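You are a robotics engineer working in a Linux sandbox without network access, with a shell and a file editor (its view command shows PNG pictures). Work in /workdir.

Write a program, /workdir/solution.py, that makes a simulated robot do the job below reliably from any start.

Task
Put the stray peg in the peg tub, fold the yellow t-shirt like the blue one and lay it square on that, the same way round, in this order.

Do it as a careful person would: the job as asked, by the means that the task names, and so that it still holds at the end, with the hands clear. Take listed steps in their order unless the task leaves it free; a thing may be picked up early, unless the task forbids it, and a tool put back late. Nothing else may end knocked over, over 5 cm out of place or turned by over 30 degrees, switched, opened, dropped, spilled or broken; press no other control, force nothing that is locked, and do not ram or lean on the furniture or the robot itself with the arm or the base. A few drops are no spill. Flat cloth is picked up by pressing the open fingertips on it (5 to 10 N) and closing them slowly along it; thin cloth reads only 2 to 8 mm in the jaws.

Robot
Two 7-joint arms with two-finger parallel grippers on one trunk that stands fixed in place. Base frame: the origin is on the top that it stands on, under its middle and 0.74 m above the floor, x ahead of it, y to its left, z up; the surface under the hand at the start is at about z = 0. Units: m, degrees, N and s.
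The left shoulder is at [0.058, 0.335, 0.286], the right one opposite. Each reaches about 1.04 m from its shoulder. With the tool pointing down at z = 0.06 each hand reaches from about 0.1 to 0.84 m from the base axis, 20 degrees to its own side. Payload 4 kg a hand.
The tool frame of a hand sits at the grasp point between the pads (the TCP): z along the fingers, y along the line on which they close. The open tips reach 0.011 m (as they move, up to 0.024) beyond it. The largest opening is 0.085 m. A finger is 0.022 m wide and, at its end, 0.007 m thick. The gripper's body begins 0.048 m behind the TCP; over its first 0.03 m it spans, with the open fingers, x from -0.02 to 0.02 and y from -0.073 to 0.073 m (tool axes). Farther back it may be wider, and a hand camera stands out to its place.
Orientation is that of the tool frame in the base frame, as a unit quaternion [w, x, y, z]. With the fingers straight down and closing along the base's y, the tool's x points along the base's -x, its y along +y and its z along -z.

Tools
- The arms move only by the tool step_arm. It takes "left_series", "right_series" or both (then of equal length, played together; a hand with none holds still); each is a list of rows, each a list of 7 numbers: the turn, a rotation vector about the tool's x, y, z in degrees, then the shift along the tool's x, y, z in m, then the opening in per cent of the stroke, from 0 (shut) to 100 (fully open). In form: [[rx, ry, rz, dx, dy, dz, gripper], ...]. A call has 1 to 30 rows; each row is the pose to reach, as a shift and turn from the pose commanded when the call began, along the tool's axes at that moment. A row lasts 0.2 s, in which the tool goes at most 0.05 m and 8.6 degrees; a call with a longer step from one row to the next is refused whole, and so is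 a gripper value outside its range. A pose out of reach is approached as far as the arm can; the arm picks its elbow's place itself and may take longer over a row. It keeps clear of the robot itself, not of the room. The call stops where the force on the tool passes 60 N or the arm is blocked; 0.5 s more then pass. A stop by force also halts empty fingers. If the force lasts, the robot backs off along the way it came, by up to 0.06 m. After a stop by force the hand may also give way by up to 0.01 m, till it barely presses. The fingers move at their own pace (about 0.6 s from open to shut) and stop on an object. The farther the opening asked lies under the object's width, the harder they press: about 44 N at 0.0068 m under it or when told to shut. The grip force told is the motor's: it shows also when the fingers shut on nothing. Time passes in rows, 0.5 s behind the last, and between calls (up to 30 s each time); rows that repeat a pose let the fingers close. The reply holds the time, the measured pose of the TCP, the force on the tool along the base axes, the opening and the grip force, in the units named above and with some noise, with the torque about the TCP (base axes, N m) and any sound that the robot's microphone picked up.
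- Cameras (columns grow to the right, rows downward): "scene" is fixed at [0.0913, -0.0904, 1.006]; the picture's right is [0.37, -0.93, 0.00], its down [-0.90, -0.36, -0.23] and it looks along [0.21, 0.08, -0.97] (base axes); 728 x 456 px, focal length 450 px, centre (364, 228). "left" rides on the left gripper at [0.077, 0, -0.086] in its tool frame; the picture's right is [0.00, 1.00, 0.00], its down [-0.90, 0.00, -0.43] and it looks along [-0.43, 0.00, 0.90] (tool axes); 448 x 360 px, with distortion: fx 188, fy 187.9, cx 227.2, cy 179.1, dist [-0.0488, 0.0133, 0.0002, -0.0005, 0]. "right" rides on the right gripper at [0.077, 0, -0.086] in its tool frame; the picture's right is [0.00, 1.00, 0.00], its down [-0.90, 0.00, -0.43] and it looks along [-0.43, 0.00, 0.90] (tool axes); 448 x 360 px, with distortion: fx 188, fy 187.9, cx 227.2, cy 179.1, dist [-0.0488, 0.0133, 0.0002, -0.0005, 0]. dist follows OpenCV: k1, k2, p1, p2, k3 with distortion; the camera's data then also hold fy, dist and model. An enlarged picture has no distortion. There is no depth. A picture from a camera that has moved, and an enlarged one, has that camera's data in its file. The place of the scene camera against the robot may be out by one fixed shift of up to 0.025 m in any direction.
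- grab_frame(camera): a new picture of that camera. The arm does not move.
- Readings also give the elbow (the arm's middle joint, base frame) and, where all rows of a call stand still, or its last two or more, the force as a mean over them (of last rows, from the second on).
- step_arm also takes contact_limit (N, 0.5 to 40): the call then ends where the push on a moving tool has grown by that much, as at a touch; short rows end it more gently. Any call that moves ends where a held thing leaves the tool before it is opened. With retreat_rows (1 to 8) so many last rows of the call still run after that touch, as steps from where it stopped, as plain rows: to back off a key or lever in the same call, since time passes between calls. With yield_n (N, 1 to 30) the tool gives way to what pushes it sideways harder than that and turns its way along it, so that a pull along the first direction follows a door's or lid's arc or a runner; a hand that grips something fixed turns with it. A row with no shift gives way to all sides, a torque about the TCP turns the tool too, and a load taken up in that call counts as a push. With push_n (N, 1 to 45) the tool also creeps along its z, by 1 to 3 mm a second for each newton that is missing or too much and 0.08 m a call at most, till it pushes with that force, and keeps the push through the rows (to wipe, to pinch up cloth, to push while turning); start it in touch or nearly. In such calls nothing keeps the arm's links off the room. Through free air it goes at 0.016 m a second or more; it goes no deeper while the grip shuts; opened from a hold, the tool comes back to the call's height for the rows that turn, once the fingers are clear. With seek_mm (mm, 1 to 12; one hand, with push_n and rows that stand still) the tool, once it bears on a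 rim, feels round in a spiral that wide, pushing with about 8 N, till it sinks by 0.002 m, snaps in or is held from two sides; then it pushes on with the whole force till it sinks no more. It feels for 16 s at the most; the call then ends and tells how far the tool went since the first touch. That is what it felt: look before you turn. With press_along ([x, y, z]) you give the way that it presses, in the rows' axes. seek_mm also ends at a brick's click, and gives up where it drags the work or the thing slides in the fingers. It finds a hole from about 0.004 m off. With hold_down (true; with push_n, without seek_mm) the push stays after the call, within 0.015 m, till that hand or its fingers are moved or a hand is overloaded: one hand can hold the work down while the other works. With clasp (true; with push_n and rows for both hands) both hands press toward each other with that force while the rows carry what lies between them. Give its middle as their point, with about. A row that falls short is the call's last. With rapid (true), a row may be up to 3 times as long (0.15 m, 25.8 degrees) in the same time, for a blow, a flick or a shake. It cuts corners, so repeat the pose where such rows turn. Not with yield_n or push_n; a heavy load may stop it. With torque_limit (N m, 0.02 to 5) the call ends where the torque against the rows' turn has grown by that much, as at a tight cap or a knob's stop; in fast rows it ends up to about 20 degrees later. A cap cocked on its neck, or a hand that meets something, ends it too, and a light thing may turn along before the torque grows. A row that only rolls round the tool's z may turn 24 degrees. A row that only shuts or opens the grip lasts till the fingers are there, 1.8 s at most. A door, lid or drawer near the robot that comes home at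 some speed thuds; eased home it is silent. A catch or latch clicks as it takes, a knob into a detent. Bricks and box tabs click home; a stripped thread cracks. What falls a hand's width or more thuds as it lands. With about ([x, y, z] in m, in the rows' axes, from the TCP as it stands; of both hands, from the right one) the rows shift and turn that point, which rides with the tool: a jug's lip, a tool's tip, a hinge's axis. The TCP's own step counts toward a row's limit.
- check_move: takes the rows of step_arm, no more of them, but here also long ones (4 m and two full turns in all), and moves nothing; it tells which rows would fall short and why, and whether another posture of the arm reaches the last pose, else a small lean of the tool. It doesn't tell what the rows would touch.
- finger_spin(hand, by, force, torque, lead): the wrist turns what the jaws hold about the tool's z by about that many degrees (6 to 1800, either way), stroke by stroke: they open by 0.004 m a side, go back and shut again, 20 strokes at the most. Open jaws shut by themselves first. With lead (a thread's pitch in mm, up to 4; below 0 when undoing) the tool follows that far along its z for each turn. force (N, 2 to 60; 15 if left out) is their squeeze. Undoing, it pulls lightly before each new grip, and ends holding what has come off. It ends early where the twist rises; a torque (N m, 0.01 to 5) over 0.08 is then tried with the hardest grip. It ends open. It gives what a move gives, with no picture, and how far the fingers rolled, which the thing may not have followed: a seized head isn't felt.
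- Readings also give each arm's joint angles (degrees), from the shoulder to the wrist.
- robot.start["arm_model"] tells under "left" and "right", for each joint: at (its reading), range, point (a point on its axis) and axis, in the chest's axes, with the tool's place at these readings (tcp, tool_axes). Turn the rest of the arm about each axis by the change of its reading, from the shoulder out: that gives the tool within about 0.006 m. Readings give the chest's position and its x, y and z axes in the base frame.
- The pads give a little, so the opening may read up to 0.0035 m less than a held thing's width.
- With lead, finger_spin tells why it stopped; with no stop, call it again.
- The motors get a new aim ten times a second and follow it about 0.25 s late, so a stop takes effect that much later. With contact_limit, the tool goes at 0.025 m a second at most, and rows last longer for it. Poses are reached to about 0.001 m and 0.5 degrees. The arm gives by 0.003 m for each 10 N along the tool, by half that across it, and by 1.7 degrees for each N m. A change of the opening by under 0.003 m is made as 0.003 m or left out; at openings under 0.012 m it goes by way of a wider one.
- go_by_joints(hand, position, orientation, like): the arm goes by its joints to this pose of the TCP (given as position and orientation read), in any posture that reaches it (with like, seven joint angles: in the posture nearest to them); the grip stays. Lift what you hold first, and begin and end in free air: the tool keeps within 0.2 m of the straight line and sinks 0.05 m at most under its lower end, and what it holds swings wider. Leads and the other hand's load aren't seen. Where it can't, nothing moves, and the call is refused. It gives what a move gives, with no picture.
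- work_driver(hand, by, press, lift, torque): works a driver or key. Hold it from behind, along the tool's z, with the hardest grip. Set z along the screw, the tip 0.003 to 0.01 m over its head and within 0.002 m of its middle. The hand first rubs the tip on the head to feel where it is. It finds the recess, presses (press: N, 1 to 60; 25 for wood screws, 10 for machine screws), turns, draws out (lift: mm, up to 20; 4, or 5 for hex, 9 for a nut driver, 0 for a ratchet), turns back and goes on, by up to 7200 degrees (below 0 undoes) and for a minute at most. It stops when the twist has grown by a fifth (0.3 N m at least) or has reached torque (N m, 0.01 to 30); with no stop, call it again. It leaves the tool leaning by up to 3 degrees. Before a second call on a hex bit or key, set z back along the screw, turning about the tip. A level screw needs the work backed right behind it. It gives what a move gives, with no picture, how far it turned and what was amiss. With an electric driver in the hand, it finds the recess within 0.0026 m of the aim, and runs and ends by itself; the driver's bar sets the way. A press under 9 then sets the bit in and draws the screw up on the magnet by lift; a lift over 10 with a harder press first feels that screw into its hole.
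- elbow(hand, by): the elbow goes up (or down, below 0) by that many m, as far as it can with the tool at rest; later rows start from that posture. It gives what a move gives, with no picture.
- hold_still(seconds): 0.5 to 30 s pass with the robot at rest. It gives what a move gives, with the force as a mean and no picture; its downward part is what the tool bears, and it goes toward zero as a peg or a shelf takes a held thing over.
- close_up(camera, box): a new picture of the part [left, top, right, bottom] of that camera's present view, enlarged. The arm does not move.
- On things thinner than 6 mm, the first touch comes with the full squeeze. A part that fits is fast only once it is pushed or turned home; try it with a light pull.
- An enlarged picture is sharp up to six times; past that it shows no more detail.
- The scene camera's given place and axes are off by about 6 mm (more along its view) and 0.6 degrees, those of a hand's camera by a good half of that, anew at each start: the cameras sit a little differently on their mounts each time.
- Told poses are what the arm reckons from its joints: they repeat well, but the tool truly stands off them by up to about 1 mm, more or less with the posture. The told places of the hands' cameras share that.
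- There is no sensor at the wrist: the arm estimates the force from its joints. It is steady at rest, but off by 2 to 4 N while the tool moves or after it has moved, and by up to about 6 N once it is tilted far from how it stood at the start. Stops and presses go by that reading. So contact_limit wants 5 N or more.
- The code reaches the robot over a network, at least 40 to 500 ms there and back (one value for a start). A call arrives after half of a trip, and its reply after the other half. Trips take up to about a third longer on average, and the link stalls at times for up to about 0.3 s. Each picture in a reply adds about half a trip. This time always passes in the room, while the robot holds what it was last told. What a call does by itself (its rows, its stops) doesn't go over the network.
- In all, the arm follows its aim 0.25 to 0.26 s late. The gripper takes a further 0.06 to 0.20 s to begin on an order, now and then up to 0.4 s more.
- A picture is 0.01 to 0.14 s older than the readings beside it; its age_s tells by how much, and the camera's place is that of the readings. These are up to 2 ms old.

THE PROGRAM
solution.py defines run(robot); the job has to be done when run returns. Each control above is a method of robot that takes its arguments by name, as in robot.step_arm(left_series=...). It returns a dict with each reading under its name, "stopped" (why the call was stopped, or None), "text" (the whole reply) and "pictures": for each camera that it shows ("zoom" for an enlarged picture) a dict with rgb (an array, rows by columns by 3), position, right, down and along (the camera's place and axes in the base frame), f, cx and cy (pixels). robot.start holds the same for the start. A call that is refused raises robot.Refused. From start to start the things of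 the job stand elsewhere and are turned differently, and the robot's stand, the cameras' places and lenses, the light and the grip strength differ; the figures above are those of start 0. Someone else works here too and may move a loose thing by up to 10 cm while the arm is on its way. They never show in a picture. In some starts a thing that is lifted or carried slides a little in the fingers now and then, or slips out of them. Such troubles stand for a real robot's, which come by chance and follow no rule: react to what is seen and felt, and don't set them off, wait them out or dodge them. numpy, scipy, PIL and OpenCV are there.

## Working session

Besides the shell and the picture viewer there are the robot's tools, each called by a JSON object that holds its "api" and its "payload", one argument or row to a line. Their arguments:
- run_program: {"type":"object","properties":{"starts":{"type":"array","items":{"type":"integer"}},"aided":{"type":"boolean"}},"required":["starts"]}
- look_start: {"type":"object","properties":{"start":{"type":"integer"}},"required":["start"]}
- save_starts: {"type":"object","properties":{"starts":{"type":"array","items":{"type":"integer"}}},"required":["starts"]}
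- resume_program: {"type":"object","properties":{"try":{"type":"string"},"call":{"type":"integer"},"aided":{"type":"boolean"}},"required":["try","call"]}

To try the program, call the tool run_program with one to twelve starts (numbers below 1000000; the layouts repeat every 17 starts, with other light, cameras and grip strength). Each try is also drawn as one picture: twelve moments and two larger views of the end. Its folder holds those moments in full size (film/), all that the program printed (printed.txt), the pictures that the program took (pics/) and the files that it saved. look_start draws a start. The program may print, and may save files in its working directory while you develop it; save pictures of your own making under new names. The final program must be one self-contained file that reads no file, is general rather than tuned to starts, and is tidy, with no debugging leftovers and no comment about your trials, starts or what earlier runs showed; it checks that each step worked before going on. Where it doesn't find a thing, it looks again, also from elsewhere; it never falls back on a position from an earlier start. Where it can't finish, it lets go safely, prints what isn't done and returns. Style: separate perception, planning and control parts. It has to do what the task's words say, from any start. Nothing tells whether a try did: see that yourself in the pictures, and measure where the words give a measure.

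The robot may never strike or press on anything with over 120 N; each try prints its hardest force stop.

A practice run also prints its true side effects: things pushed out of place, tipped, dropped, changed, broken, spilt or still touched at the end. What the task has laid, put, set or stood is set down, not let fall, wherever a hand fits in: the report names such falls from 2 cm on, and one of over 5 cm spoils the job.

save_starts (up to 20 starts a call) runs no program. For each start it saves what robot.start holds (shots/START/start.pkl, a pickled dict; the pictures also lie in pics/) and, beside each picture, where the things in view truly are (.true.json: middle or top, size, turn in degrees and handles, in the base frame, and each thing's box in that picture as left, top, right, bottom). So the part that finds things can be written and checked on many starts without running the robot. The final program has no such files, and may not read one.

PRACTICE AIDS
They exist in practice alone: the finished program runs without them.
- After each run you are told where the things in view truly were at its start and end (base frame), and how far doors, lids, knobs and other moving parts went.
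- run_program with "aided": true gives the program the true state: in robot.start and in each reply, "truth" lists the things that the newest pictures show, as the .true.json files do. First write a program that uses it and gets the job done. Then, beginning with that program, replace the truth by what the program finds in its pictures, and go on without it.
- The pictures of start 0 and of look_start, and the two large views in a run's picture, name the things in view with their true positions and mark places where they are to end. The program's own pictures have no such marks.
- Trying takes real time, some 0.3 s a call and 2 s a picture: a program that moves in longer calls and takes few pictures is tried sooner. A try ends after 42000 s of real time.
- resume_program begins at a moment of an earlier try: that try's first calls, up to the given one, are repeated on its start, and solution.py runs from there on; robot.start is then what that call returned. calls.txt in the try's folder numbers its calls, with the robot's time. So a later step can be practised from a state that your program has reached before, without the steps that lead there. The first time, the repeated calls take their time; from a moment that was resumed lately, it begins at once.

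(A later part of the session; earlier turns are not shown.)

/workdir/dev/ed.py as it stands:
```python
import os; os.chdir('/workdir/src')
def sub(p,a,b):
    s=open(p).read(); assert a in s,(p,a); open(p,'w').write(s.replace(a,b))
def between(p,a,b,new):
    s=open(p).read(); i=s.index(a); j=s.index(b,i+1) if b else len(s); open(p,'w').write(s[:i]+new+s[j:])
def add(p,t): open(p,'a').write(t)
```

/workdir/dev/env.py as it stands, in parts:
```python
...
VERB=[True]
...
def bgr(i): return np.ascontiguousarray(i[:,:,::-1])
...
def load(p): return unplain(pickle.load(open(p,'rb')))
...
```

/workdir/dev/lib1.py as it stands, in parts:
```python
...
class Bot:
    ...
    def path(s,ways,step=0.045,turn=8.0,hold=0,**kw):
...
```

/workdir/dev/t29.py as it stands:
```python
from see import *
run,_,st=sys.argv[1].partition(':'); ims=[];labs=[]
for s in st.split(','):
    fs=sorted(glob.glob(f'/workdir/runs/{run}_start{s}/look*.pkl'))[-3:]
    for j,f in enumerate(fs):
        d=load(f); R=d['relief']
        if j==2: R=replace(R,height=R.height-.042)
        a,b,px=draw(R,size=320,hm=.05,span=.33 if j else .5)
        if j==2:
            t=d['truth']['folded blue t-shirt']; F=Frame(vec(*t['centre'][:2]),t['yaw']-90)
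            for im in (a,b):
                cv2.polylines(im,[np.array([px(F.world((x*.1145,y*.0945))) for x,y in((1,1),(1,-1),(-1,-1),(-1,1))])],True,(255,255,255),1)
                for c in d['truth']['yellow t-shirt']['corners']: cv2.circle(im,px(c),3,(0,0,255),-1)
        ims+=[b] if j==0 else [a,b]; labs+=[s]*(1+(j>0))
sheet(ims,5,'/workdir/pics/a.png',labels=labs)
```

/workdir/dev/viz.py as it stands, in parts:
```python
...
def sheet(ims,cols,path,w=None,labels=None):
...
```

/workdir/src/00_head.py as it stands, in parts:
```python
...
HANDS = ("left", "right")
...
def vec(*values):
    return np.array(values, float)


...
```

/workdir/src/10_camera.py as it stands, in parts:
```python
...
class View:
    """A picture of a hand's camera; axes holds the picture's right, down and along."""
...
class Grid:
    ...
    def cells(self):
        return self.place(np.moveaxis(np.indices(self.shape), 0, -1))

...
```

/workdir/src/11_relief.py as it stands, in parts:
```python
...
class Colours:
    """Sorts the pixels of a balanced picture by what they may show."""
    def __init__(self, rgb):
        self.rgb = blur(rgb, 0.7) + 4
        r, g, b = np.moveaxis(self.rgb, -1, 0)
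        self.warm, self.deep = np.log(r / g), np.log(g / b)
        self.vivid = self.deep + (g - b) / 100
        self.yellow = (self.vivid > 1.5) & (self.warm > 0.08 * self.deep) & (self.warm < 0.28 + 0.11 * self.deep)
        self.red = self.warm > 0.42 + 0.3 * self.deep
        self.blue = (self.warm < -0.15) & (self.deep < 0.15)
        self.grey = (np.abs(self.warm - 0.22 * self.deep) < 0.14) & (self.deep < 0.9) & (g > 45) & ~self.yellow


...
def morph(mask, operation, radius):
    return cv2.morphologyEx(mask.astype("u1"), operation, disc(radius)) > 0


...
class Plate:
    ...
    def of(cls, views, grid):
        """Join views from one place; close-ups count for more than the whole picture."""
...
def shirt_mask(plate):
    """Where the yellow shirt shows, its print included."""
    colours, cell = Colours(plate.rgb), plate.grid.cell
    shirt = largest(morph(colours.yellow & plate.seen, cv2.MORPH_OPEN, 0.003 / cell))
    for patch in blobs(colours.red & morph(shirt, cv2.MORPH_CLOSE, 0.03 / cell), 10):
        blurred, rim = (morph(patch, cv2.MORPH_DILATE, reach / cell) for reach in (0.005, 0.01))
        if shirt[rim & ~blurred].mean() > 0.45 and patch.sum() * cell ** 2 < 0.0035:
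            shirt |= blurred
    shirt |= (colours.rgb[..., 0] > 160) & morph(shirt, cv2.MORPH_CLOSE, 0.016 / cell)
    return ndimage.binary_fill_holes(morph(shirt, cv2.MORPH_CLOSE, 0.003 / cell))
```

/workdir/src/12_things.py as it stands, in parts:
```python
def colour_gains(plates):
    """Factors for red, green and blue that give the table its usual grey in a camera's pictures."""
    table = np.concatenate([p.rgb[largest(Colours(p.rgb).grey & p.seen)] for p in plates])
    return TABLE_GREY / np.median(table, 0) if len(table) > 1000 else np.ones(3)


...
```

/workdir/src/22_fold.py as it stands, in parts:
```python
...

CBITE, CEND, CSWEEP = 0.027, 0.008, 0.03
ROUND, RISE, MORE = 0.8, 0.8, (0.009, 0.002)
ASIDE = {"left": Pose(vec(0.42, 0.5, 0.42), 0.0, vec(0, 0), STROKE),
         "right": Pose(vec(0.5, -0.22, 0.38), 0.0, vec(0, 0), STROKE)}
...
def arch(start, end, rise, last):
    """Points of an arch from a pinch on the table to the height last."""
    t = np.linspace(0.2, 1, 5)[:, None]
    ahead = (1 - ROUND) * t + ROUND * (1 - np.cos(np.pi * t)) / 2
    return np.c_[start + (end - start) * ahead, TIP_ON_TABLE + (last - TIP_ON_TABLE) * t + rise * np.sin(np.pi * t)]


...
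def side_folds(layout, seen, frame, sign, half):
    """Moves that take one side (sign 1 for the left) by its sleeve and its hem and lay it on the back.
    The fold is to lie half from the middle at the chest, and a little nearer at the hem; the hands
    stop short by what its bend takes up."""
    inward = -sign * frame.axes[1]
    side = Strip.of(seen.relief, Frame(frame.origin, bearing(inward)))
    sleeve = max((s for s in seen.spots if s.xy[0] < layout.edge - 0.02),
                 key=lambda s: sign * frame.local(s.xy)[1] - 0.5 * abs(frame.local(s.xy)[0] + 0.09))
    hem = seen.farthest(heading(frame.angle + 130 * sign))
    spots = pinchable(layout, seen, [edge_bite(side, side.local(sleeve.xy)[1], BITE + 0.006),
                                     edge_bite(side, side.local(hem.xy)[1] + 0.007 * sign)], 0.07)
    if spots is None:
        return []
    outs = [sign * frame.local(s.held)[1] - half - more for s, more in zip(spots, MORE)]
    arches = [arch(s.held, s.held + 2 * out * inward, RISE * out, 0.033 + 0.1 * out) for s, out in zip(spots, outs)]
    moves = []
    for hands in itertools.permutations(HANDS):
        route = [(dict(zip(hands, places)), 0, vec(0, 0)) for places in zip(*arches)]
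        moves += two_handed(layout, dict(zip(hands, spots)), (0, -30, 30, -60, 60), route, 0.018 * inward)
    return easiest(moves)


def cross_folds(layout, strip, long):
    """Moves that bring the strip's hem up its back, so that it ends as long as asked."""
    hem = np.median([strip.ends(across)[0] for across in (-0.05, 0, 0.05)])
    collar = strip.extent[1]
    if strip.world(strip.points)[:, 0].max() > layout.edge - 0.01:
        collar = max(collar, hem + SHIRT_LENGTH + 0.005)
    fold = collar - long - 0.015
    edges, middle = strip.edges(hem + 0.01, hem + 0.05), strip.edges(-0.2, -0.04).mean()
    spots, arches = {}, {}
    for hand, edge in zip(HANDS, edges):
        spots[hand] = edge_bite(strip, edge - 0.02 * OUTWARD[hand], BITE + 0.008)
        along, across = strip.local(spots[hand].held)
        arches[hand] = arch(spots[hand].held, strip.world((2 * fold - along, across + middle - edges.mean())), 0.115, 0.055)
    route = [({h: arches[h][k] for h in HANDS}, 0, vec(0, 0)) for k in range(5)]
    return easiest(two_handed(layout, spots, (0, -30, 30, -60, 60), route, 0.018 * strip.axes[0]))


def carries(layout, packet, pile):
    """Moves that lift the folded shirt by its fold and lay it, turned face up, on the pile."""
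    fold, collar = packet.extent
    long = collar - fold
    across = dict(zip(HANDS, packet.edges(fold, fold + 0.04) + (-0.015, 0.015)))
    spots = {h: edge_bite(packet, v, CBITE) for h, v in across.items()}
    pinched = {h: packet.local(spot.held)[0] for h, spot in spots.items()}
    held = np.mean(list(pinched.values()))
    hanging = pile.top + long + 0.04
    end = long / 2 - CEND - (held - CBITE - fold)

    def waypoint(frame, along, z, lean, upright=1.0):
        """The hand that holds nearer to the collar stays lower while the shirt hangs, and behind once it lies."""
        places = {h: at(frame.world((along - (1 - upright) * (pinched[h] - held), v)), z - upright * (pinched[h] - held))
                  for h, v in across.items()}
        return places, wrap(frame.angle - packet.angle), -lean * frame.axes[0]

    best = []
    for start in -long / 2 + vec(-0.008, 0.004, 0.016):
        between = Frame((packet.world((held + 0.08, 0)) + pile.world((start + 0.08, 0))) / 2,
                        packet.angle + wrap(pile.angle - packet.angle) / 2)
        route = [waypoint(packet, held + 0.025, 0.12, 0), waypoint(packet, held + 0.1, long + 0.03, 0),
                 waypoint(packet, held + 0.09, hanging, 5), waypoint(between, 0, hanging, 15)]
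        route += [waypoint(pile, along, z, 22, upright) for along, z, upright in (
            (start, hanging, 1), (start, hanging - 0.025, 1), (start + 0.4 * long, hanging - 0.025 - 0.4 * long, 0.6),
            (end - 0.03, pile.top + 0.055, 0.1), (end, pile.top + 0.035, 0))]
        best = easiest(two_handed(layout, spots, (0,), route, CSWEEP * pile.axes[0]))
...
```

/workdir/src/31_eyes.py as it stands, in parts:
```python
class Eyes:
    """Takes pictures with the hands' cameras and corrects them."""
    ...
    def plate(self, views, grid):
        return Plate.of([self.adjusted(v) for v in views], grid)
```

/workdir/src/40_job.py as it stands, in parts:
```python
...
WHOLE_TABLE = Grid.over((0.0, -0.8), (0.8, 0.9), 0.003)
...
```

```bash
cd /workdir/dev; grep -E 'PLAN|HALF|STRIP|PACKET|FINAL|RESULT|MISS|>>' ../runs/040*/log.txt; tail -12 ../runs/040*/log.txt | cut -c1-200;  python3 t29.py 040:67
```

```text
HALF
STRIP [-0.426  0.007] 90/-94 92/-96 94/-93 95/-94 95/-94 94/-95 97/-94 97/-90 wid=0.0 sid=0.2 hem=0.0
PLAN move {'left': ([0.13, 0.158], 69, [0.0, 18.0]), 'right': ([0.159, 0.003], -81, [-12.0, 6.0])} [] 0 2.39
PACKET -0.6 [-0.223 -0.003] 85/-96 96/-97 97/-97 98/-98 97/-96 len=0.3 wid=0.2 sid=0.1 squ=0.2
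PLAN move {'left': ([0.332, 0.186], 99, [0.0, 12.0]), 'right': ([0.362, 0.022], -81, [0.0, 6.0])} [] 0 2.96
FINAL [-0.109  0.126] 99/-88 98/-99 104/-104 107/-99 81/-87 len=0.2 wid=0.3 sid=0.7 squ=0.3 edg=0.5 tur=0.2 col=0.1 smo=0.6
RESULT stacked
PLAN move {'left': ([0.332, 0.186], 99, [0.0, 12.0]), 'right': ([0.362, 0.022], -81, [0.0, 6.0])} [] 0 2.96
  [258.8 256s] | l [0.334 0.172 0.083] s99 l[ 0. 12.] d[ 2. -1.  1.] g45.2 F[-0.6, 1.1, -1.7] e0.14 | r [0.361 0.017 0.084] s-81 l[0. 6.] d[-0.  1.  1.] g45.2 F[-1.4, -1.2, -0.5] e-0.15
  [261.8 285s] | l [0.356 0.186 0.032] s99 l[ 0. 12.] d[ 2. -3.  6.] g7.2 F[-6.0, -1.1, 16.5] e0.12 | r [0.384 0.029 0.031] s-81 l[0. 6.] d[-0.  3.  5.] g6.8 F[-3.6, -1.4, 10.5] e-0.12
  [268.6 363s] | l [0.304 0.542 0.22 ] s111 l[-21.  -8.] d[ 0. -1. -1.] g6.8 F[-3.4, -3.0, 0.5] e0.36 | r [0.36 0.39 0.22] s-69 l[-5. 24.] d[-2.  2.  2.] g6.5 F[-1.1, 1.2, 0.0] e-0.02
  [271.1 398s] | l [0.455 0.6   0.074] s111 l[-21.  -8.] d[ 0. -1.  1.] g7.2 F[-4.8, -3.7, 5.5] e0.43 | r [0.508 0.448 0.077] s-69 l[18. 30.] d[-3.  3.  4.] g6.5 F[-3.0, 2.1, 3.5] e0.03
  [275.8 446s] | l [0.483 0.611 0.139] s111 l[-21.  -8.] d[ 0. -1. -1.] g32.9 F[-1.1, -1.8, 1.4] e0.44 | r [0.536 0.455 0.14 ] s-69 l[18. 30.] d[-2.  0.  1.] g29.3 F[-1.0, -0.8, 0.6] e0.02
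  [278.0 447s] | l [0.483 0.611 0.169] s111 l[-21.  -8.] d[-0. -0. -1.] g32.9 F[-2.4, -0.2, -0.5] e0.44 | r [0.538 0.455 0.17 ] s-69 l[22. 36.] d[-1.  0.  0.] g29.3 F[-1.3, 0.7, 1.8] e0.01
  [281.4 449s] | l [0.379 0.45  0.479] s0 l[0. 0.] d[-1. -0. -1.] g85.1 F[0.4, -0.2, -1.3] e0.35 | r [0.339 0.15  0.419] s0 l[6. 0.] d[-1. -0. -1.] g85.1 F[-0.2, 1.2, -0.3] e-0.12
LOOK 5 area 0.042 open 0.31 floor [ 0.0004  0.001  -0.004 ]
FINAL [-0.109  0.126] 99/-88 98/-99 104/-104 107/-99 81/-87 len=0.2 wid=0.3 sid=0.7 squ=0.3 edg=0.5 tur=0.2 col=0.1 smo=0.6
RESULT stacked
done
```

View /workdir/pics/a.png

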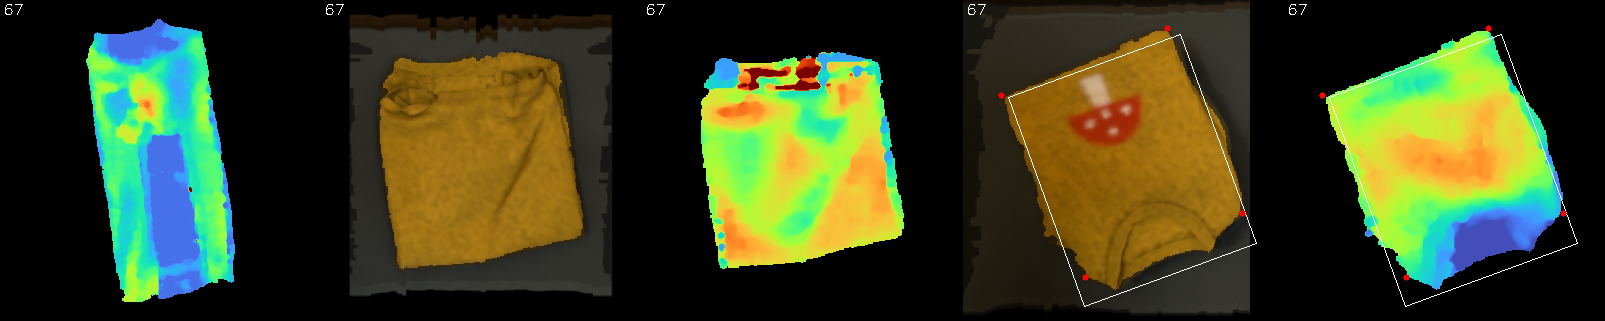

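```bash
cd /workdir/dev && cat > /tmp/p.py <<'EOF'
from ed import *
f='22_fold.py'
sub(f,"CBITE, CEND, CSWEEP = 0.027, 0.008, 0.03\nROUND, RISE, MORE = 0.8, 0.8, (0.009, 0.002)\n","THICK_BITE = 0.027\n")
sub(f,"end = long / 2 - CEND - (held - CBITE - fold)","end = long / 2 + 0.013 - (held - fold)")
sub(f,"CBITE","THICK_BITE"); sub(f,"CSWEEP","0.03"); sub(f,"BITE + 0.008","THICK_BITE"); sub(f,"BITE + 0.006","THICK_BITE")
sub(f,"(1 - ROUND) * t + ROUND * (1 - np.cos(np.pi * t)) / 2","0.2 * t + 0.4 * (1 - np.cos(np.pi * t))")
sub(f,"RISE * out","0.8 * out"); sub(f,"zip(spots, MORE)","zip(spots, (0.009, 0.002))")
sub(f,"vec(-0.008, 0.004, 0.016)","vec(-0.014, -0.002, 0.012)")
EOF
PYTHONPATH=. python3 /tmp/p.py; cat t35.py; python3 t35.py
```

```text
from see import *
ims=[]
for k in (7,8):
    d=load('/workdir/runs/029_start58/look%02d.pkl'%k)
    for p in d['plates']:
        m=shirt_mask(p); im=bgr(p.rgb.astype('u1')); cs,_=cv2.findContours(m.astype('u1'),cv2.RETR_LIST,cv2.CHAIN_APPROX_NONE); cv2.drawContours(im,cs,-1,(0,255,0),1)
        c=np.zeros((400,400,3),'u1'); im=im[:400,:400]; c[:im.shape[0],:im.shape[1]]=im; ims.append(c); print(p.eye,p.grid.corner,p.grid.shape)
sheet(ims,4,'/workdir/pics/a.png')
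[0.394 0.338 0.562] [0.446 0.453] [np.int64(310), np.int64(243)]
[0.376 0.04  0.552] [0.446 0.453] [np.int64(310), np.int64(243)]
[0.395 0.349 0.562] [0.41  0.423] [np.int64(269), np.int64(416)]
[0.376 0.05  0.551] [0.41  0.423] [np.int64(269), np.int64(416)]
```

View /workdir/pics/a.png

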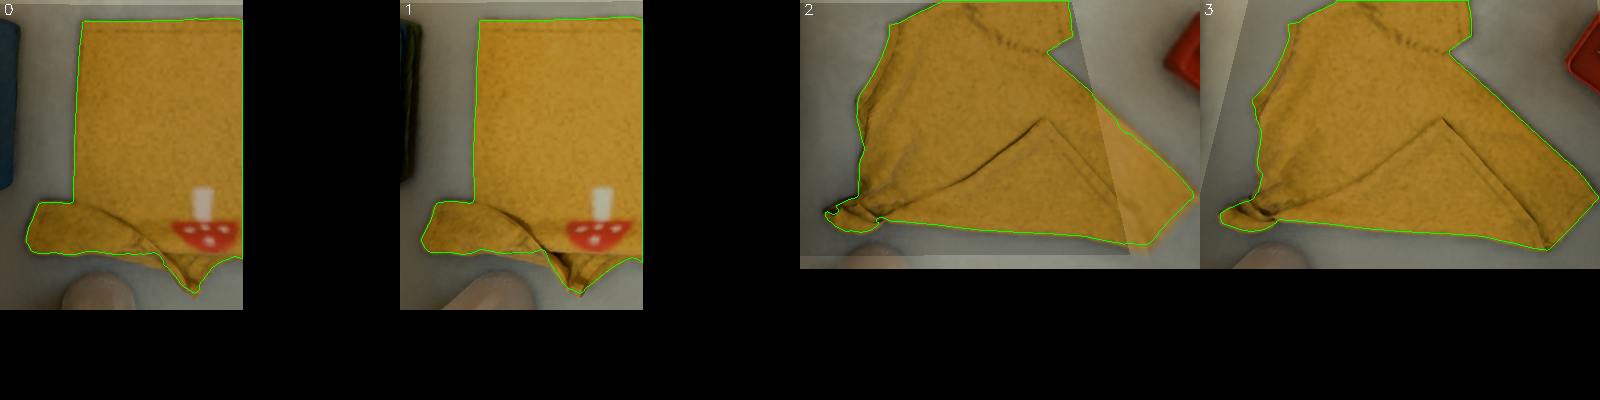

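```bash
cd /workdir/dev && ls ../runs/029_start58 | head -40 | tr '\n' ' '; ls ../runs/029_start58/pics | head -8; cat > t37.py <<'EOF'
from see import *
VERB[0]=False
E=Eyes(None); rows=[]
for d in sorted(glob.glob('/workdir/runs/02[6-9]_*')):
    if not os.path.exists(d+'/calib.pkl'): continue
    views,close=load(d+'/calib.pkl')
    E.gains={h:np.ones(3) for h in HANDS}
    E.gains={h:colour_gains([E.plate([v],WHOLE_TABLE) for v in views if v.hand==h]) for h in HANDS}
    o=[]
    for v in views[2:4]:
        p=E.plate([v],WHOLE_TABLE); c=Colours(p.rgb); m=morph(shirt_mask(p),cv2.MORPH_ERODE,2)
        far=p.seen&(WHOLE_TABLE.cells[...,0]>.67)
        o+=[np.percentile(c.vivid[m],[3,50]).round(2), np.median(c.deep[m]).round(2),np.median(c.warm[m]).round(2),'|',np.percentile(c.vivid[far],[50,98]).round(2),np.median(c.deep[far]).round(2),np.median(c.warm[far]).round(2),'||']
    print(d[-2:],*o)
EOF
python3 t37.py
```

```text
calib.pkl calls.txt film film.png hold01.pkl hold02.pkl hold03.pkl hold04.pkl hold05.pkl hold06.pkl hold07.pkl hold08.pkl hold09.pkl hold10.pkl log.txt look01.pkl look02.pkl look03.pkl look04.pkl look05.pkl look06.pkl look07.pkl look08.pkl look09.pkl look10.pkl pics printed.txt solution.py 000_left.json
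000_left.png
000_right.json
000_right.png
000_scene.json
000_scene.png
003_left.json
003_left.png
25 [2.07 2.39] 1.34 0.3 | [2.16 2.67] 1.77 0.55 || [1.37 2.33] 1.3 0.3 | [2.05 2.65] 1.66 0.53 ||
26 [1.92 2.27] 1.24 0.29 | [1.81 2.36] 1.47 0.5 || [1.45 2.25] 1.25 0.29 | [1.78 2.35] 1.43 0.49 ||
29 [1.51 1.86] 0.99 0.28 | [1.94 2.61] 1.55 0.52 || [1.52 1.9 ] 1.0 0.22 | [1.7  2.47] 1.32 0.5 ||
34 [1.87 2.13] 1.16 0.26 | [2.03 2.63] 1.63 0.5 || [1.67 2.19] 1.16 0.28 | [1.97 2.61] 1.58 0.5 ||
35 [2.   2.36] 1.3 0.28 | [2.02 2.61] 1.6 0.5 || [1.67 2.3 ] 1.27 0.28 | [1.94 2.58] 1.53 0.5 ||
36 [1.85 2.12] 1.18 0.3 | [1.74 2.38] 1.37 0.49 || [1.33 2.22] 1.22 0.3 | [1.82 2.38] 1.46 0.5 ||
37 [2.  2.4] 1.34 0.28 | [2.08 2.6 ] 1.69 0.53 || [1.43 2.43] 1.29 0.29 | [2.05 2.58] 1.64 0.53 ||
38 [2.12 2.52] 1.38 0.27 | [2.31 2.74] 1.87 0.54 || [1.94 2.61] 1.41 0.27 | [2.31 2.76] 1.87 0.54 ||
39 [1.77 2.1 ] 1.09 0.29 | [1.89 2.55] 1.51 0.51 || [1.21 2.07] 1.11 0.29 | [1.77 2.49] 1.39 0.51 ||
40 [1.95 2.26] 1.24 0.3 | [1.96 2.58] 1.55 0.5 || [1.36 2.41] 1.34 0.3 | [2.01 2.64] 1.59 0.51 ||
41 [1.76 2.11] 1.19 0.28 | [1.82 2.45] 1.47 0.49 || [1.72 2.05] 1.18 0.27 | [1.77 2.35] 1.48 0.5 ||
42 [2.02 2.33] 1.3 0.32 | [1.86 2.35] 1.48 0.51 || [1.27 2.33] 1.27 0.26 | [1.75 2.39] 1.38 0.45 ||
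43 [2.16 2.59] 1.44 0.29 | [2.13 2.66] 1.71 0.5 || [1.56 2.48] 1.38 0.29 | [2.04 2.57] 1.62 0.49 ||
44 [1.42 1.79] 0.99 0.31 | [1.52 2.14] 1.21 0.5 || [0.99 1.79] 0.95 0.3 | [1.41 2.13] 1.05 0.47 ||
45 [1.92 2.23] 1.16 0.25 | [2.14 2.68] 1.73 0.54 || [1.59 2.21] 1.14 0.25 | [2.12 2.73] 1.7 0.55 ||
46 [1.84 2.16] 1.2 0.3 | [1.98 2.46] 1.62 0.53 || [1.71 2.14] 1.18 0.3 | [1.84 2.49] 1.47 0.51 ||
47 [1.49 1.8 ] 0.98 0.3 | [1.56 2.12] 1.23 0.49 || [0.98 1.72] 0.89 0.24 | [1.42 2.05] 1.04 0.41 ||
48 [1.49 1.88] 1.07 0.3 | [1.72 2.37] 1.44 0.51 || [0.98 1.67] 0.9 0.28 | [1.71 2.45] 1.36 0.49 ||
49 [2.17 2.98] 2.07 0.39 | [2.13 2.65] 1.75 0.55 || [2.34 3.02] 2.09 0.38 | [2.15 2.64] 1.75 0.55 ||
50 [2.   2.49] 1.5 0.3 | [2.04 2.67] 1.62 0.49 || [1.39 2.35] 1.38 0.31 | [1.97 2.56] 1.59 0.49 ||
51 [1.49 1.7 ] 0.9 0.27 | [1.58 2.16] 1.21 0.47 || [1.43 1.73] 0.93 0.28 | [1.64 2.24] 1.25 0.47 ||
52 [1.87 2.16] 1.17 0.27 | [1.96 2.66] 1.56 0.53 || [1.56 2.11] 1.13 0.28 | [1.94 2.59] 1.55 0.54 ||
53 [1.57 1.97] 1.09 0.28 | [1.95 2.56] 1.57 0.51 || [1.22 1.91] 1.01 0.28 | [1.87 2.52] 1.53 0.5 ||
54 [2.01 2.41] 1.3 0.27 | [2.13 2.65] 1.73 0.52 || [1.41 2.42] 1.34 0.28 | [2.13 2.63] 1.72 0.55 ||
55 [1.88 2.15] 1.21 0.27 | [2.   2.61] 1.6 0.51 || [1.61 2.15] 1.15 0.27 | [1.93 2.72] 1.49 0.49 ||
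56 [1.55 1.92] 1.02 0.26 | [1.7  2.32] 1.34 0.49 || [1.23 1.92] 1.02 0.23 | [1.56 2.27] 1.17 0.47 ||
57 [1.48 1.84] 1.04 0.3 | [1.67 2.29] 1.34 0.49 || [0.95 1.74] 0.96 0.29 | [1.6  2.25] 1.25 0.48 ||
58 [1.53 1.84] 1.02 0.28 | [1.41 1.87] 1.06 0.48 || [1.57 1.8 ] 0.99 0.28 | [1.48 1.86] 1.13 0.48 ||
59 [1.84 2.14] 1.19 0.32 | [1.62 2.17] 1.24 0.49 || [1.2  2.22] 1.2 0.32 | [1.71 2.32] 1.32 0.5 ||
60 [1.77 2.06] 1.14 0.29 | [1.7  2.29] 1.37 0.49 || [1.69 2.  ] 1.05 0.26 | [1.63 2.32] 1.24 0.45 ||
61 [2.13 2.51] 1.39 0.32 | [2.01 2.51] 1.61 0.52 || [1.34 2.4 ] 1.37 0.32 | [1.86 2.48] 1.48 0.51 ||
62 [1.68 1.97] 1.04 0.26 | [1.82 2.41] 1.44 0.49 || [1.42 1.9 ] 1.0 0.27 | [1.85 2.31] 1.49 0.49 ||
63 [1.78 2.03] 1.12 0.29 | [1.77 2.39] 1.41 0.51 || [1.52 2.02] 1.11 0.3 | [1.63 2.28] 1.25 0.49 ||
64 [1.72 2.02] 1.13 0.31 | [1.71 2.3 ] 1.36 0.5 || [1.11 1.98] 1.09 0.3 | [1.7  2.38] 1.33 0.5 ||
65 [2.05 2.49] 1.43 0.31 | [2.16 2.69] 1.75 0.55 || [1.44 2.48] 1.39 0.29 | [2.12 2.66] 1.7 0.52 ||
66 [1.65 2.45] 1.6 0.39 | [1.65 2.29] 1.28 0.51 || [1.8  2.45] 1.59 0.37 | [1.65 2.27] 1.26 0.49 ||
67 [2.06 2.54] 1.53 0.32 | [1.89 2.49] 1.5 0.51 || [1.45 2.45] 1.46 0.32 | [1.85 2.39] 1.47 0.51 ||
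68 [1.84 2.1 ] 1.14 0.28 | [1.85 2.49] 1.48 0.5 || [1.65 2.12] 1.13 0.27 | [1.82 2.48] 1.42 0.48 ||
69 [2.   2.33] 1.3 0.27 | [2.12 2.69] 1.73 0.51 || [1.7  2.29] 1.24 0.27 | [2.06 2.74] 1.63 0.49 ||
```

```bash
cd /workdir/dev && cat > /tmp/p.py <<'EOF'
from ed import *
f='11_relief.py'
sub(f,'''        self.yellow = (self.vivid > 1.5) & (self.warm > 0.08 * self.deep) & (self.warm < 0.28 + 0.11 * self.deep)
''','''        yellowish = (self.warm > 0.08 * self.deep) & (self.warm < 0.28 + 0.11 * self.deep)
        cloth = self.vivid[yellowish & (self.vivid > 1.3) & (r > 110)]
        least = min(1.5, 0.15 + 0.6 * np.median(cloth)) if len(cloth) > 500 else 1.5
        self.yellow = yellowish & (self.vivid > least - 0.2 * np.clip((r - 140) / 40, 0, 1))
''')
EOF
PYTHONPATH=. python3 /tmp/p.py; cat > t38.py <<'EOF'
from see import *
import re
VERB[0]=False
E=Eyes(None); ims=[];labs=[]
for a in sys.argv[1:]:
    run,s,k=re.split('[:.]',a); d=f'/workdir/runs/{run}_start{s}'
    views,close=load(d+'/calib.pkl'); E.gains={h:np.ones(3) for h in HANDS}
    E.gains={h:colour_gains([E.plate([v],WHOLE_TABLE) for v in views if v.hand==h]) for h in HANDS}
    L=load(d+'/look%02d.pkl'%int(k)); calls=[l.split() for l in open(d+'/calls.txt')]
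    ns=[int(c[0]) for c in calls if c[3]=='grab_frame' and L['time']-.1<float(c[1])][:2]
    fs=sorted(glob.glob(d+'/pics/*.json'))
    for n,h in zip(ns,HANDS):
        f=d+'/pics/%03d_%s'%(n,h); J=json.load(open(f+'.json')); J=J.get('camera',J) if isinstance(J.get('camera'),dict) else J
        J['rgb']=cv2.imread(f+'.png')[...,::-1]
        p=E.plate([View.of(h,J)],WHOLE_TABLE); m=shirt_mask(p); im=bgr(p.rgb.astype('u1'))
        im=cv2.resize(im,None,fx=1.5,fy=1.5); m=cv2.resize(m.astype('u1'),im.shape[1::-1])
        cv2.drawContours(im,cv2.findContours(m,cv2.RETR_LIST,cv2.CHAIN_APPROX_NONE)[0],-1,(0,255,0),1); ims.append(im[40:380,190:610]); labs.append(a)
sheet(ims,4,'/workdir/pics/a.png',labels=labs)
EOF
cat ../runs/029_start58/pics/003_left.json | head -30 | tr -d '\n '; python3 t38.py 029:58.7 029:58.8 029:58.3 028:47.3 028:48.4 028:51.4
```

```text
{"position":[0.4003,0.214,0.5052],"right":[-1.0,0.0005,-0.001],"down":[-0.0,0.903,0.4296],"along":[0.0011,0.4296,-0.903],"f":188.0,"cx":227.2,"cy":179.1,"fy":187.9,"dist":[-0.0488,0.0133,0.0002,-0.0005,0],"model":"radial","age_s":0.13}Traceback (most recent call last):
  File "/workdir/dev/t38.py", line 13, in <module>
    f=d+'/pics/%03d_%s'%(n,h); J=json.load(open(f+'.json')); J=J.get('camera',J) if isinstance(J.get('camera'),dict) else J
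                                           ~~~~^^^^^^^^^^^
FileNotFoundError: [Errno 2] No such file or directory: '/workdir/runs/029_start58/pics/117_left.json'
```

View /workdir/pics/a.png

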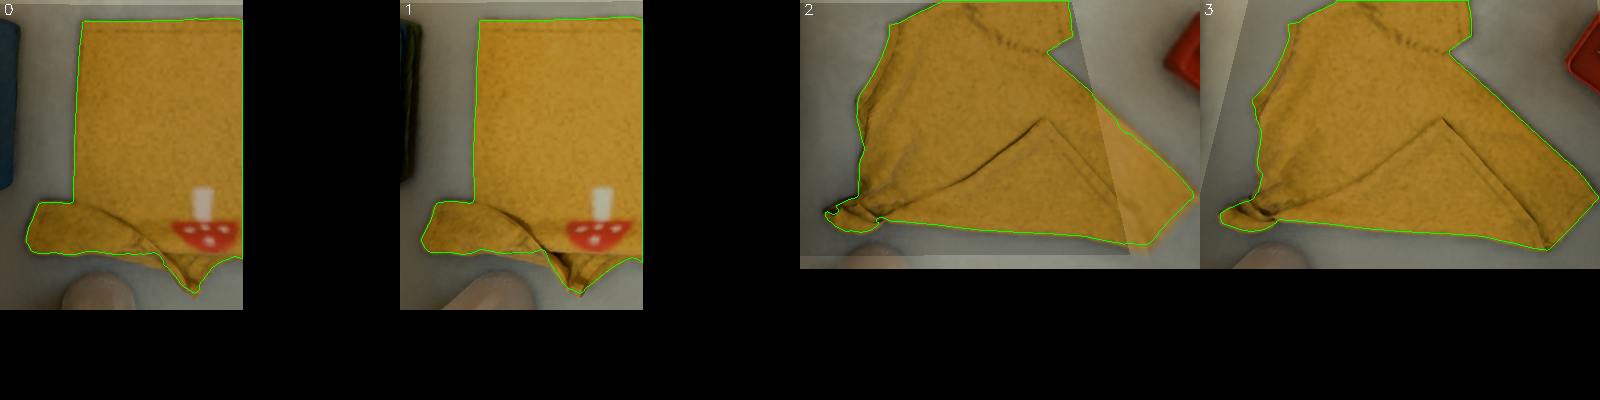

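```bash
cd /workdir/dev && ls ../runs/029_start58/pics | grep png | tr '\n' ' '; grep -n grab ../runs/029_start58/calls.txt | cut -d: -f2 | cut -d' ' -f1 | tr '\n' ' '; cat > t38.py <<'EOF'
from see import *
import re
VERB[0]=False
E=Eyes(None); ims=[];labs=[]
for a in sys.argv[1:]:
    run,s,k=re.split('[:.]',a); d=f'/workdir/runs/{run}_start{s}'
    views,close=load(d+'/calib.pkl'); E.gains={h:np.ones(3) for h in HANDS}
    E.gains={h:colour_gains([E.plate([v],WHOLE_TABLE) for v in views if v.hand==h]) for h in HANDS}
    for h in HANDS:
      fs=[f for f in sorted(glob.glob(d+'/pics/*_%s.json'%h)) if json.load(open(f))['position'][2]>.48]
      for f in fs[-int(k):][:1]:
        J=json.load(open(f)); J['rgb']=cv2.imread(f[:-4]+'png')[...,::-1]
        p=E.plate([View.of(h,J)],WHOLE_TABLE); m=shirt_mask(p); im=bgr(p.rgb.astype('u1'))
        im=cv2.resize(im,None,fx=1.5,fy=1.5); m=cv2.resize(m.astype('u1'),im.shape[1::-1])
        cv2.drawContours(im,cv2.findContours(m,cv2.RETR_LIST,cv2.CHAIN_APPROX_NONE)[0],-1,(0,255,0),1); ims.append(im[40:380,190:610]); labs.append(a)
sheet(ims,4,'/workdir/pics/a.png',labels=labs)
EOF
python3 t38.py 029:58.1 029:58.2 029:58.4 028:47.2 028:48.1 028:51.2
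```

```text
000_left.png 000_right.png 000_scene.png 003_left.png 004_right.png 005_zoom.png 006_zoom.png 012_left.png 013_right.png 014_zoom.png 015_zoom.png 017_left.png 018_right.png 019_zoom.png 020_zoom.png 023_right.png 028_right.png 033_right.png 036_left.png 037_right.png 038_zoom.png 039_zoom.png 049_scene.png 058_left.png 059_right.png 060_zoom.png 061_zoom.png 069_scene.png 076_left.png 077_right.png 078_zoom.png 079_zoom.png 086_scene.png 092_left.png 093_right.png 094_zoom.png 095_zoom.png 103_scene.png 110_left.png 111_right.png 112_zoom.png 113_zoom.png 120_scene.png 126_left.png 127_right.png 128_zoom.png 129_zoom.png 136_scene.png 142_left.png 143_right.png 144_zoom.png 145_zoom.png 152_scene.png 160_left.png 161_right.png 162_zoom.png 163_zoom.png 170_scene.png 177_left.png 178_right.png 179_zoom.png 180_zoom.png 186_scene.png 193_left.png 194_right.png 195_zoom.png 196_zoom.png 202_scene.png 3 4 10 11 15 16 20 24 28 30 31 40 46 47 55 60 61 69 74 75 83 89 90 98 103 104 112 117 118 126 133 134 142 148 149 157 163 164 172 
```

View /workdir/pics/a.png

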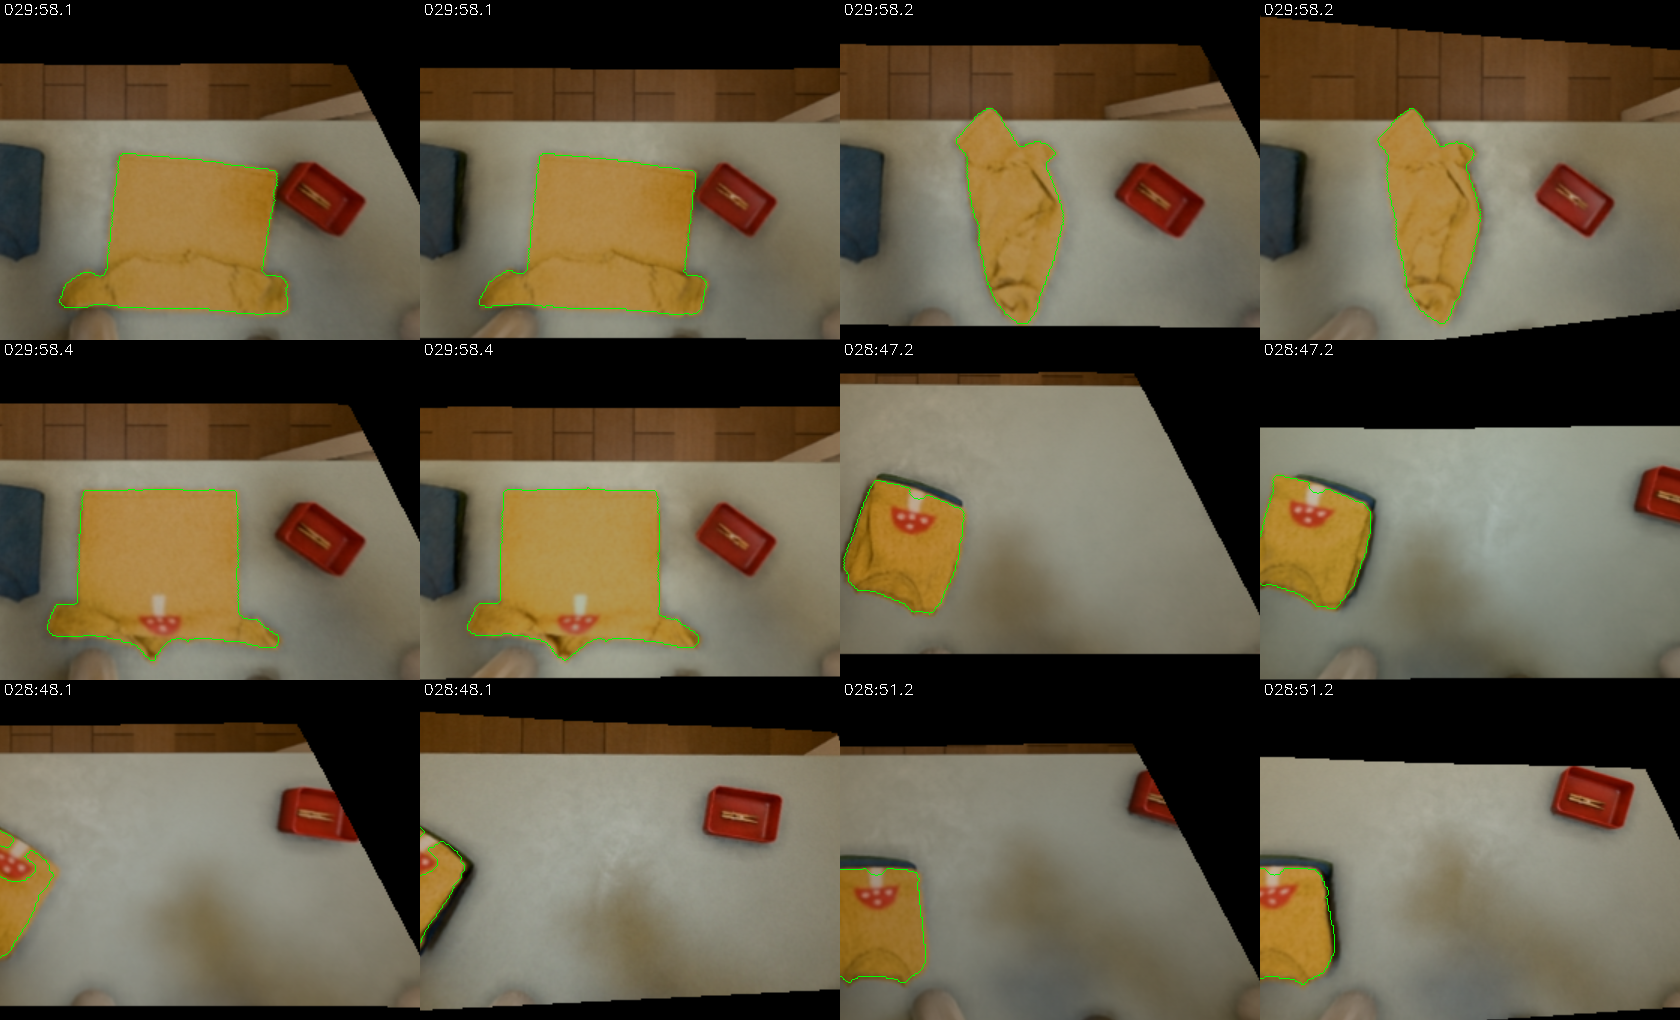

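```bash
cd /workdir/dev && sed -i 's/patch.sum() \* cell \*\* 2 < 0.0035/patch.sum() * cell ** 2 < 0.0048/' ../src/11_relief.py; grep -n -B6 -A3 '>>' ../runs/029_start62/log.txt | cut -c1-240 | head -40; grep layout ../runs/029_start62/log.txt | cut -c1-600; python3 see.py 029:62,64,68,69 1 10 165
```

```text
31-  [40.4 237s] | l [0.235 0.208 0.029] s84 l[ 2. 20.] d[ 2. -2.  4.] g1.9 F[2.3, 0.0, 7.5] e0.11 | r [0.395 0.075 0.028] s33 l[0. 0.] d[ 0. -0.  2.] g3.2 F[-1.0, 3.7, 2.8] e-0.11
32-  [44.0 372s] | l [0.419 0.243 0.461] s34 l[0. 0.] d[-1.  1.  1.] g1.6 F[0.2, 1.0, -0.3] e0.32 | r [0.419 0.038 0.459] s-18 l[4. 4.] d[-1. -0. -1.] g3.2 F[-0.8, 0.8, -2.3] e-0.20
33-  [49.2 484s] | l [0.42  0.349 0.46 ] s34 l[ 0. -0.] d[0. 0. 0.] g1.6 F[0.4, -4.0, -0.7] e0.33 | r [ 0.42  -0.068  0.46 ] s-17 l[1. 1.] d[0. 0. 0.] g3.2 F[0.7, 4.2, -4.9] e-0.25
34-HELD span 0.417 [1.6, 3.2] {'left': [39, 38, 11, 42, 19], 'right': [27, 41, 44, 3, 27]}
35-lay corners ['left', 'right'] 0.405 [0.17 0.18] -5
36-  [54.8 653s] | l [0.244 0.377 0.069] s29 l[-15.  -6.] d[0. 0. 0.] g1.2 F[1.9, 0.7, 4.3] e0.37 | r [ 0.207 -0.026  0.063] s-23 l[ 0. -0.] d[0. 0. 0.] g3.2 F[0.5, 3.9, -1.0] e-0.15 
37:    >> ['stopped in row 22 (left hand): the force on the tool passed its limit at 67 N (the readings are from after the stop); the commanded pose is now the measured one'] [[-12.4, 25.4, 5.9, 137.0, -6.5, 34.2, -4.9], [65.0, 28.4, 1.3, 1
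38-  [58.0 756s] | l [0.219 0.379 0.13 ] s29 l[-15.  -6.] d[ 0.  0. -1.] g22.3 F[0.8, 0.1, 0.8] e0.36 | r [ 0.183 -0.024  0.126] s-23 l[ 0. -0.] d[ 1. -1.  1.] g22.1 F[-0.6, 3.0, -2.3] e-0.20
39-  [58.8 756s] | l [0.219 0.379 0.17 ] s29 l[-15.  -6.] d[ 1.  0. -0.] g22.3 F[0.6, 0.7, -0.9] e0.34 | r [ 0.202 -0.025  0.17 ] s-23 l[ 0. -0.] d[ 2. -1.  1.] g22.1 F[-1.8, 1.4, -2.4] e-0.24
40-  [61.8 759s] | l [0.342 0.318 0.479] s0 l[0. 0.] d[ 2. -2. -1.] g84.8 F[0.5, 2.0, -3.9] e0.34 | r [0.322 0.02  0.461] s0 l[2. 0.] d[ 2. -1.  1.] g85.2 F[-1.2, 0.4, -1.5] e-0.23
layout Layout(table=Box(origin=array([0.215 , 0.1185]), angle=0.0, size=array([0.63 , 1.203]), top=0.0), tub=Box(origin=array([ 0.3472005 , -0.10025491]), angle=np.float64(77.27564239501953), size=array([0.13336299, 0.09343283]), top=0.04), pile=Box(origin=array([0.33034866, 0.45949539]), angle=np.float64(28.300756454467773), size=array([0.21024934, 0.17773964]), top=0.04))
```

View /workdir/pics/a.png

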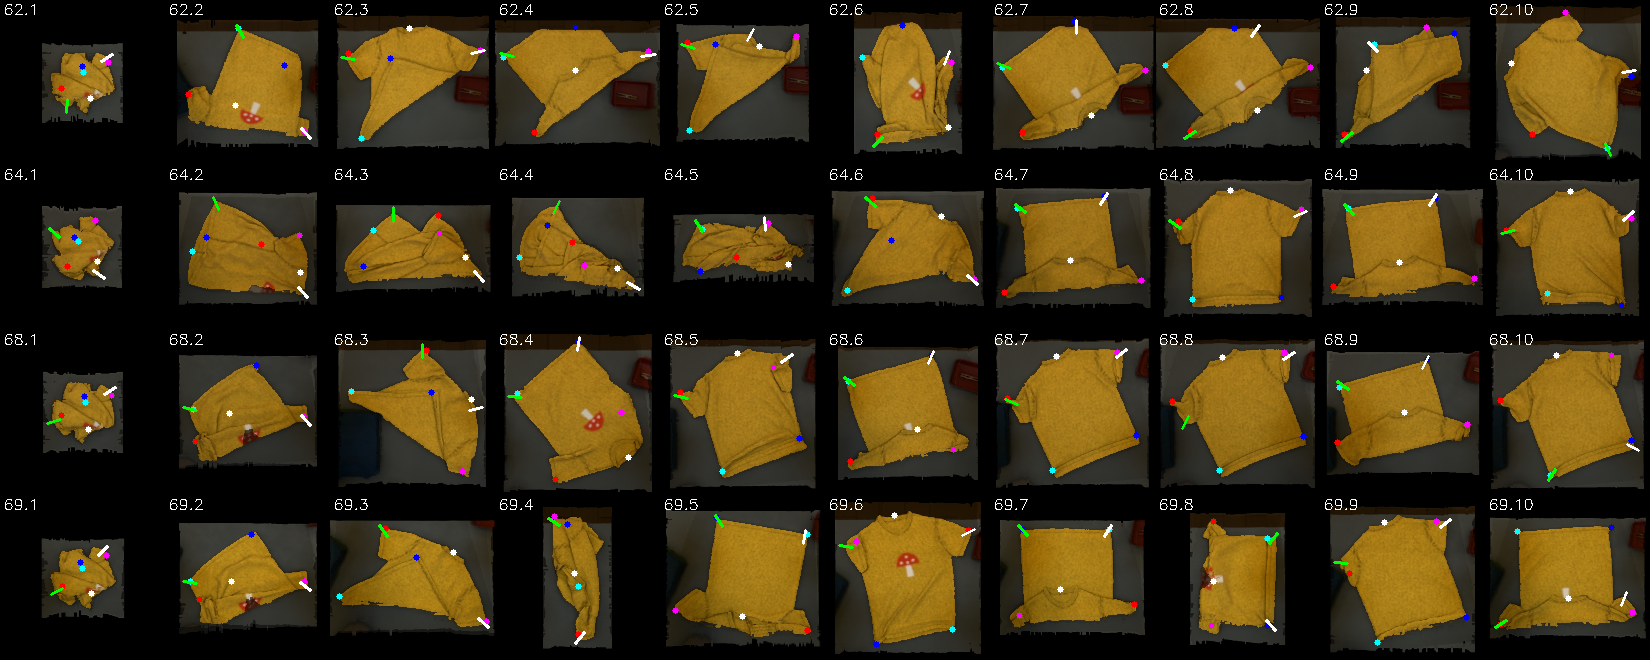

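```bash
cd /workdir/dev && cat > t39.py <<'EOF'
from see import *
ims=[]
for f in ['040_start67/look05','039_start67/look05','029_start59/'+os.path.basename(sorted(glob.glob('/workdir/runs/029_start59/look*'))[-1])[:-4]]:
    d=load('/workdir/runs/%s.pkl'%f)
    for p in d['plates']:
        m=shirt_mask(p); im=bgr(np.clip(p.rgb*1.4,0,255).astype('u1')); im=cv2.resize(im,None,fx=1.6,fy=1.6); m=cv2.resize(m.astype('u1'),im.shape[1::-1])
        cs,_=cv2.findContours(m,cv2.RETR_LIST,cv2.CHAIN_APPROX_NONE); cv2.drawContours(im,cs,-1,(0,255,0),1)
        c=np.zeros((520,520,3),'u1'); im=im[:520,:520]; c[:im.shape[0],:im.shape[1]]=im; ims.append(c)
sheet([ims[k] for k in (0,2,4,1,3,5)],3,'/workdir/pics/a.png')
EOF
python3 t39.py
```

```text
(no output)
```

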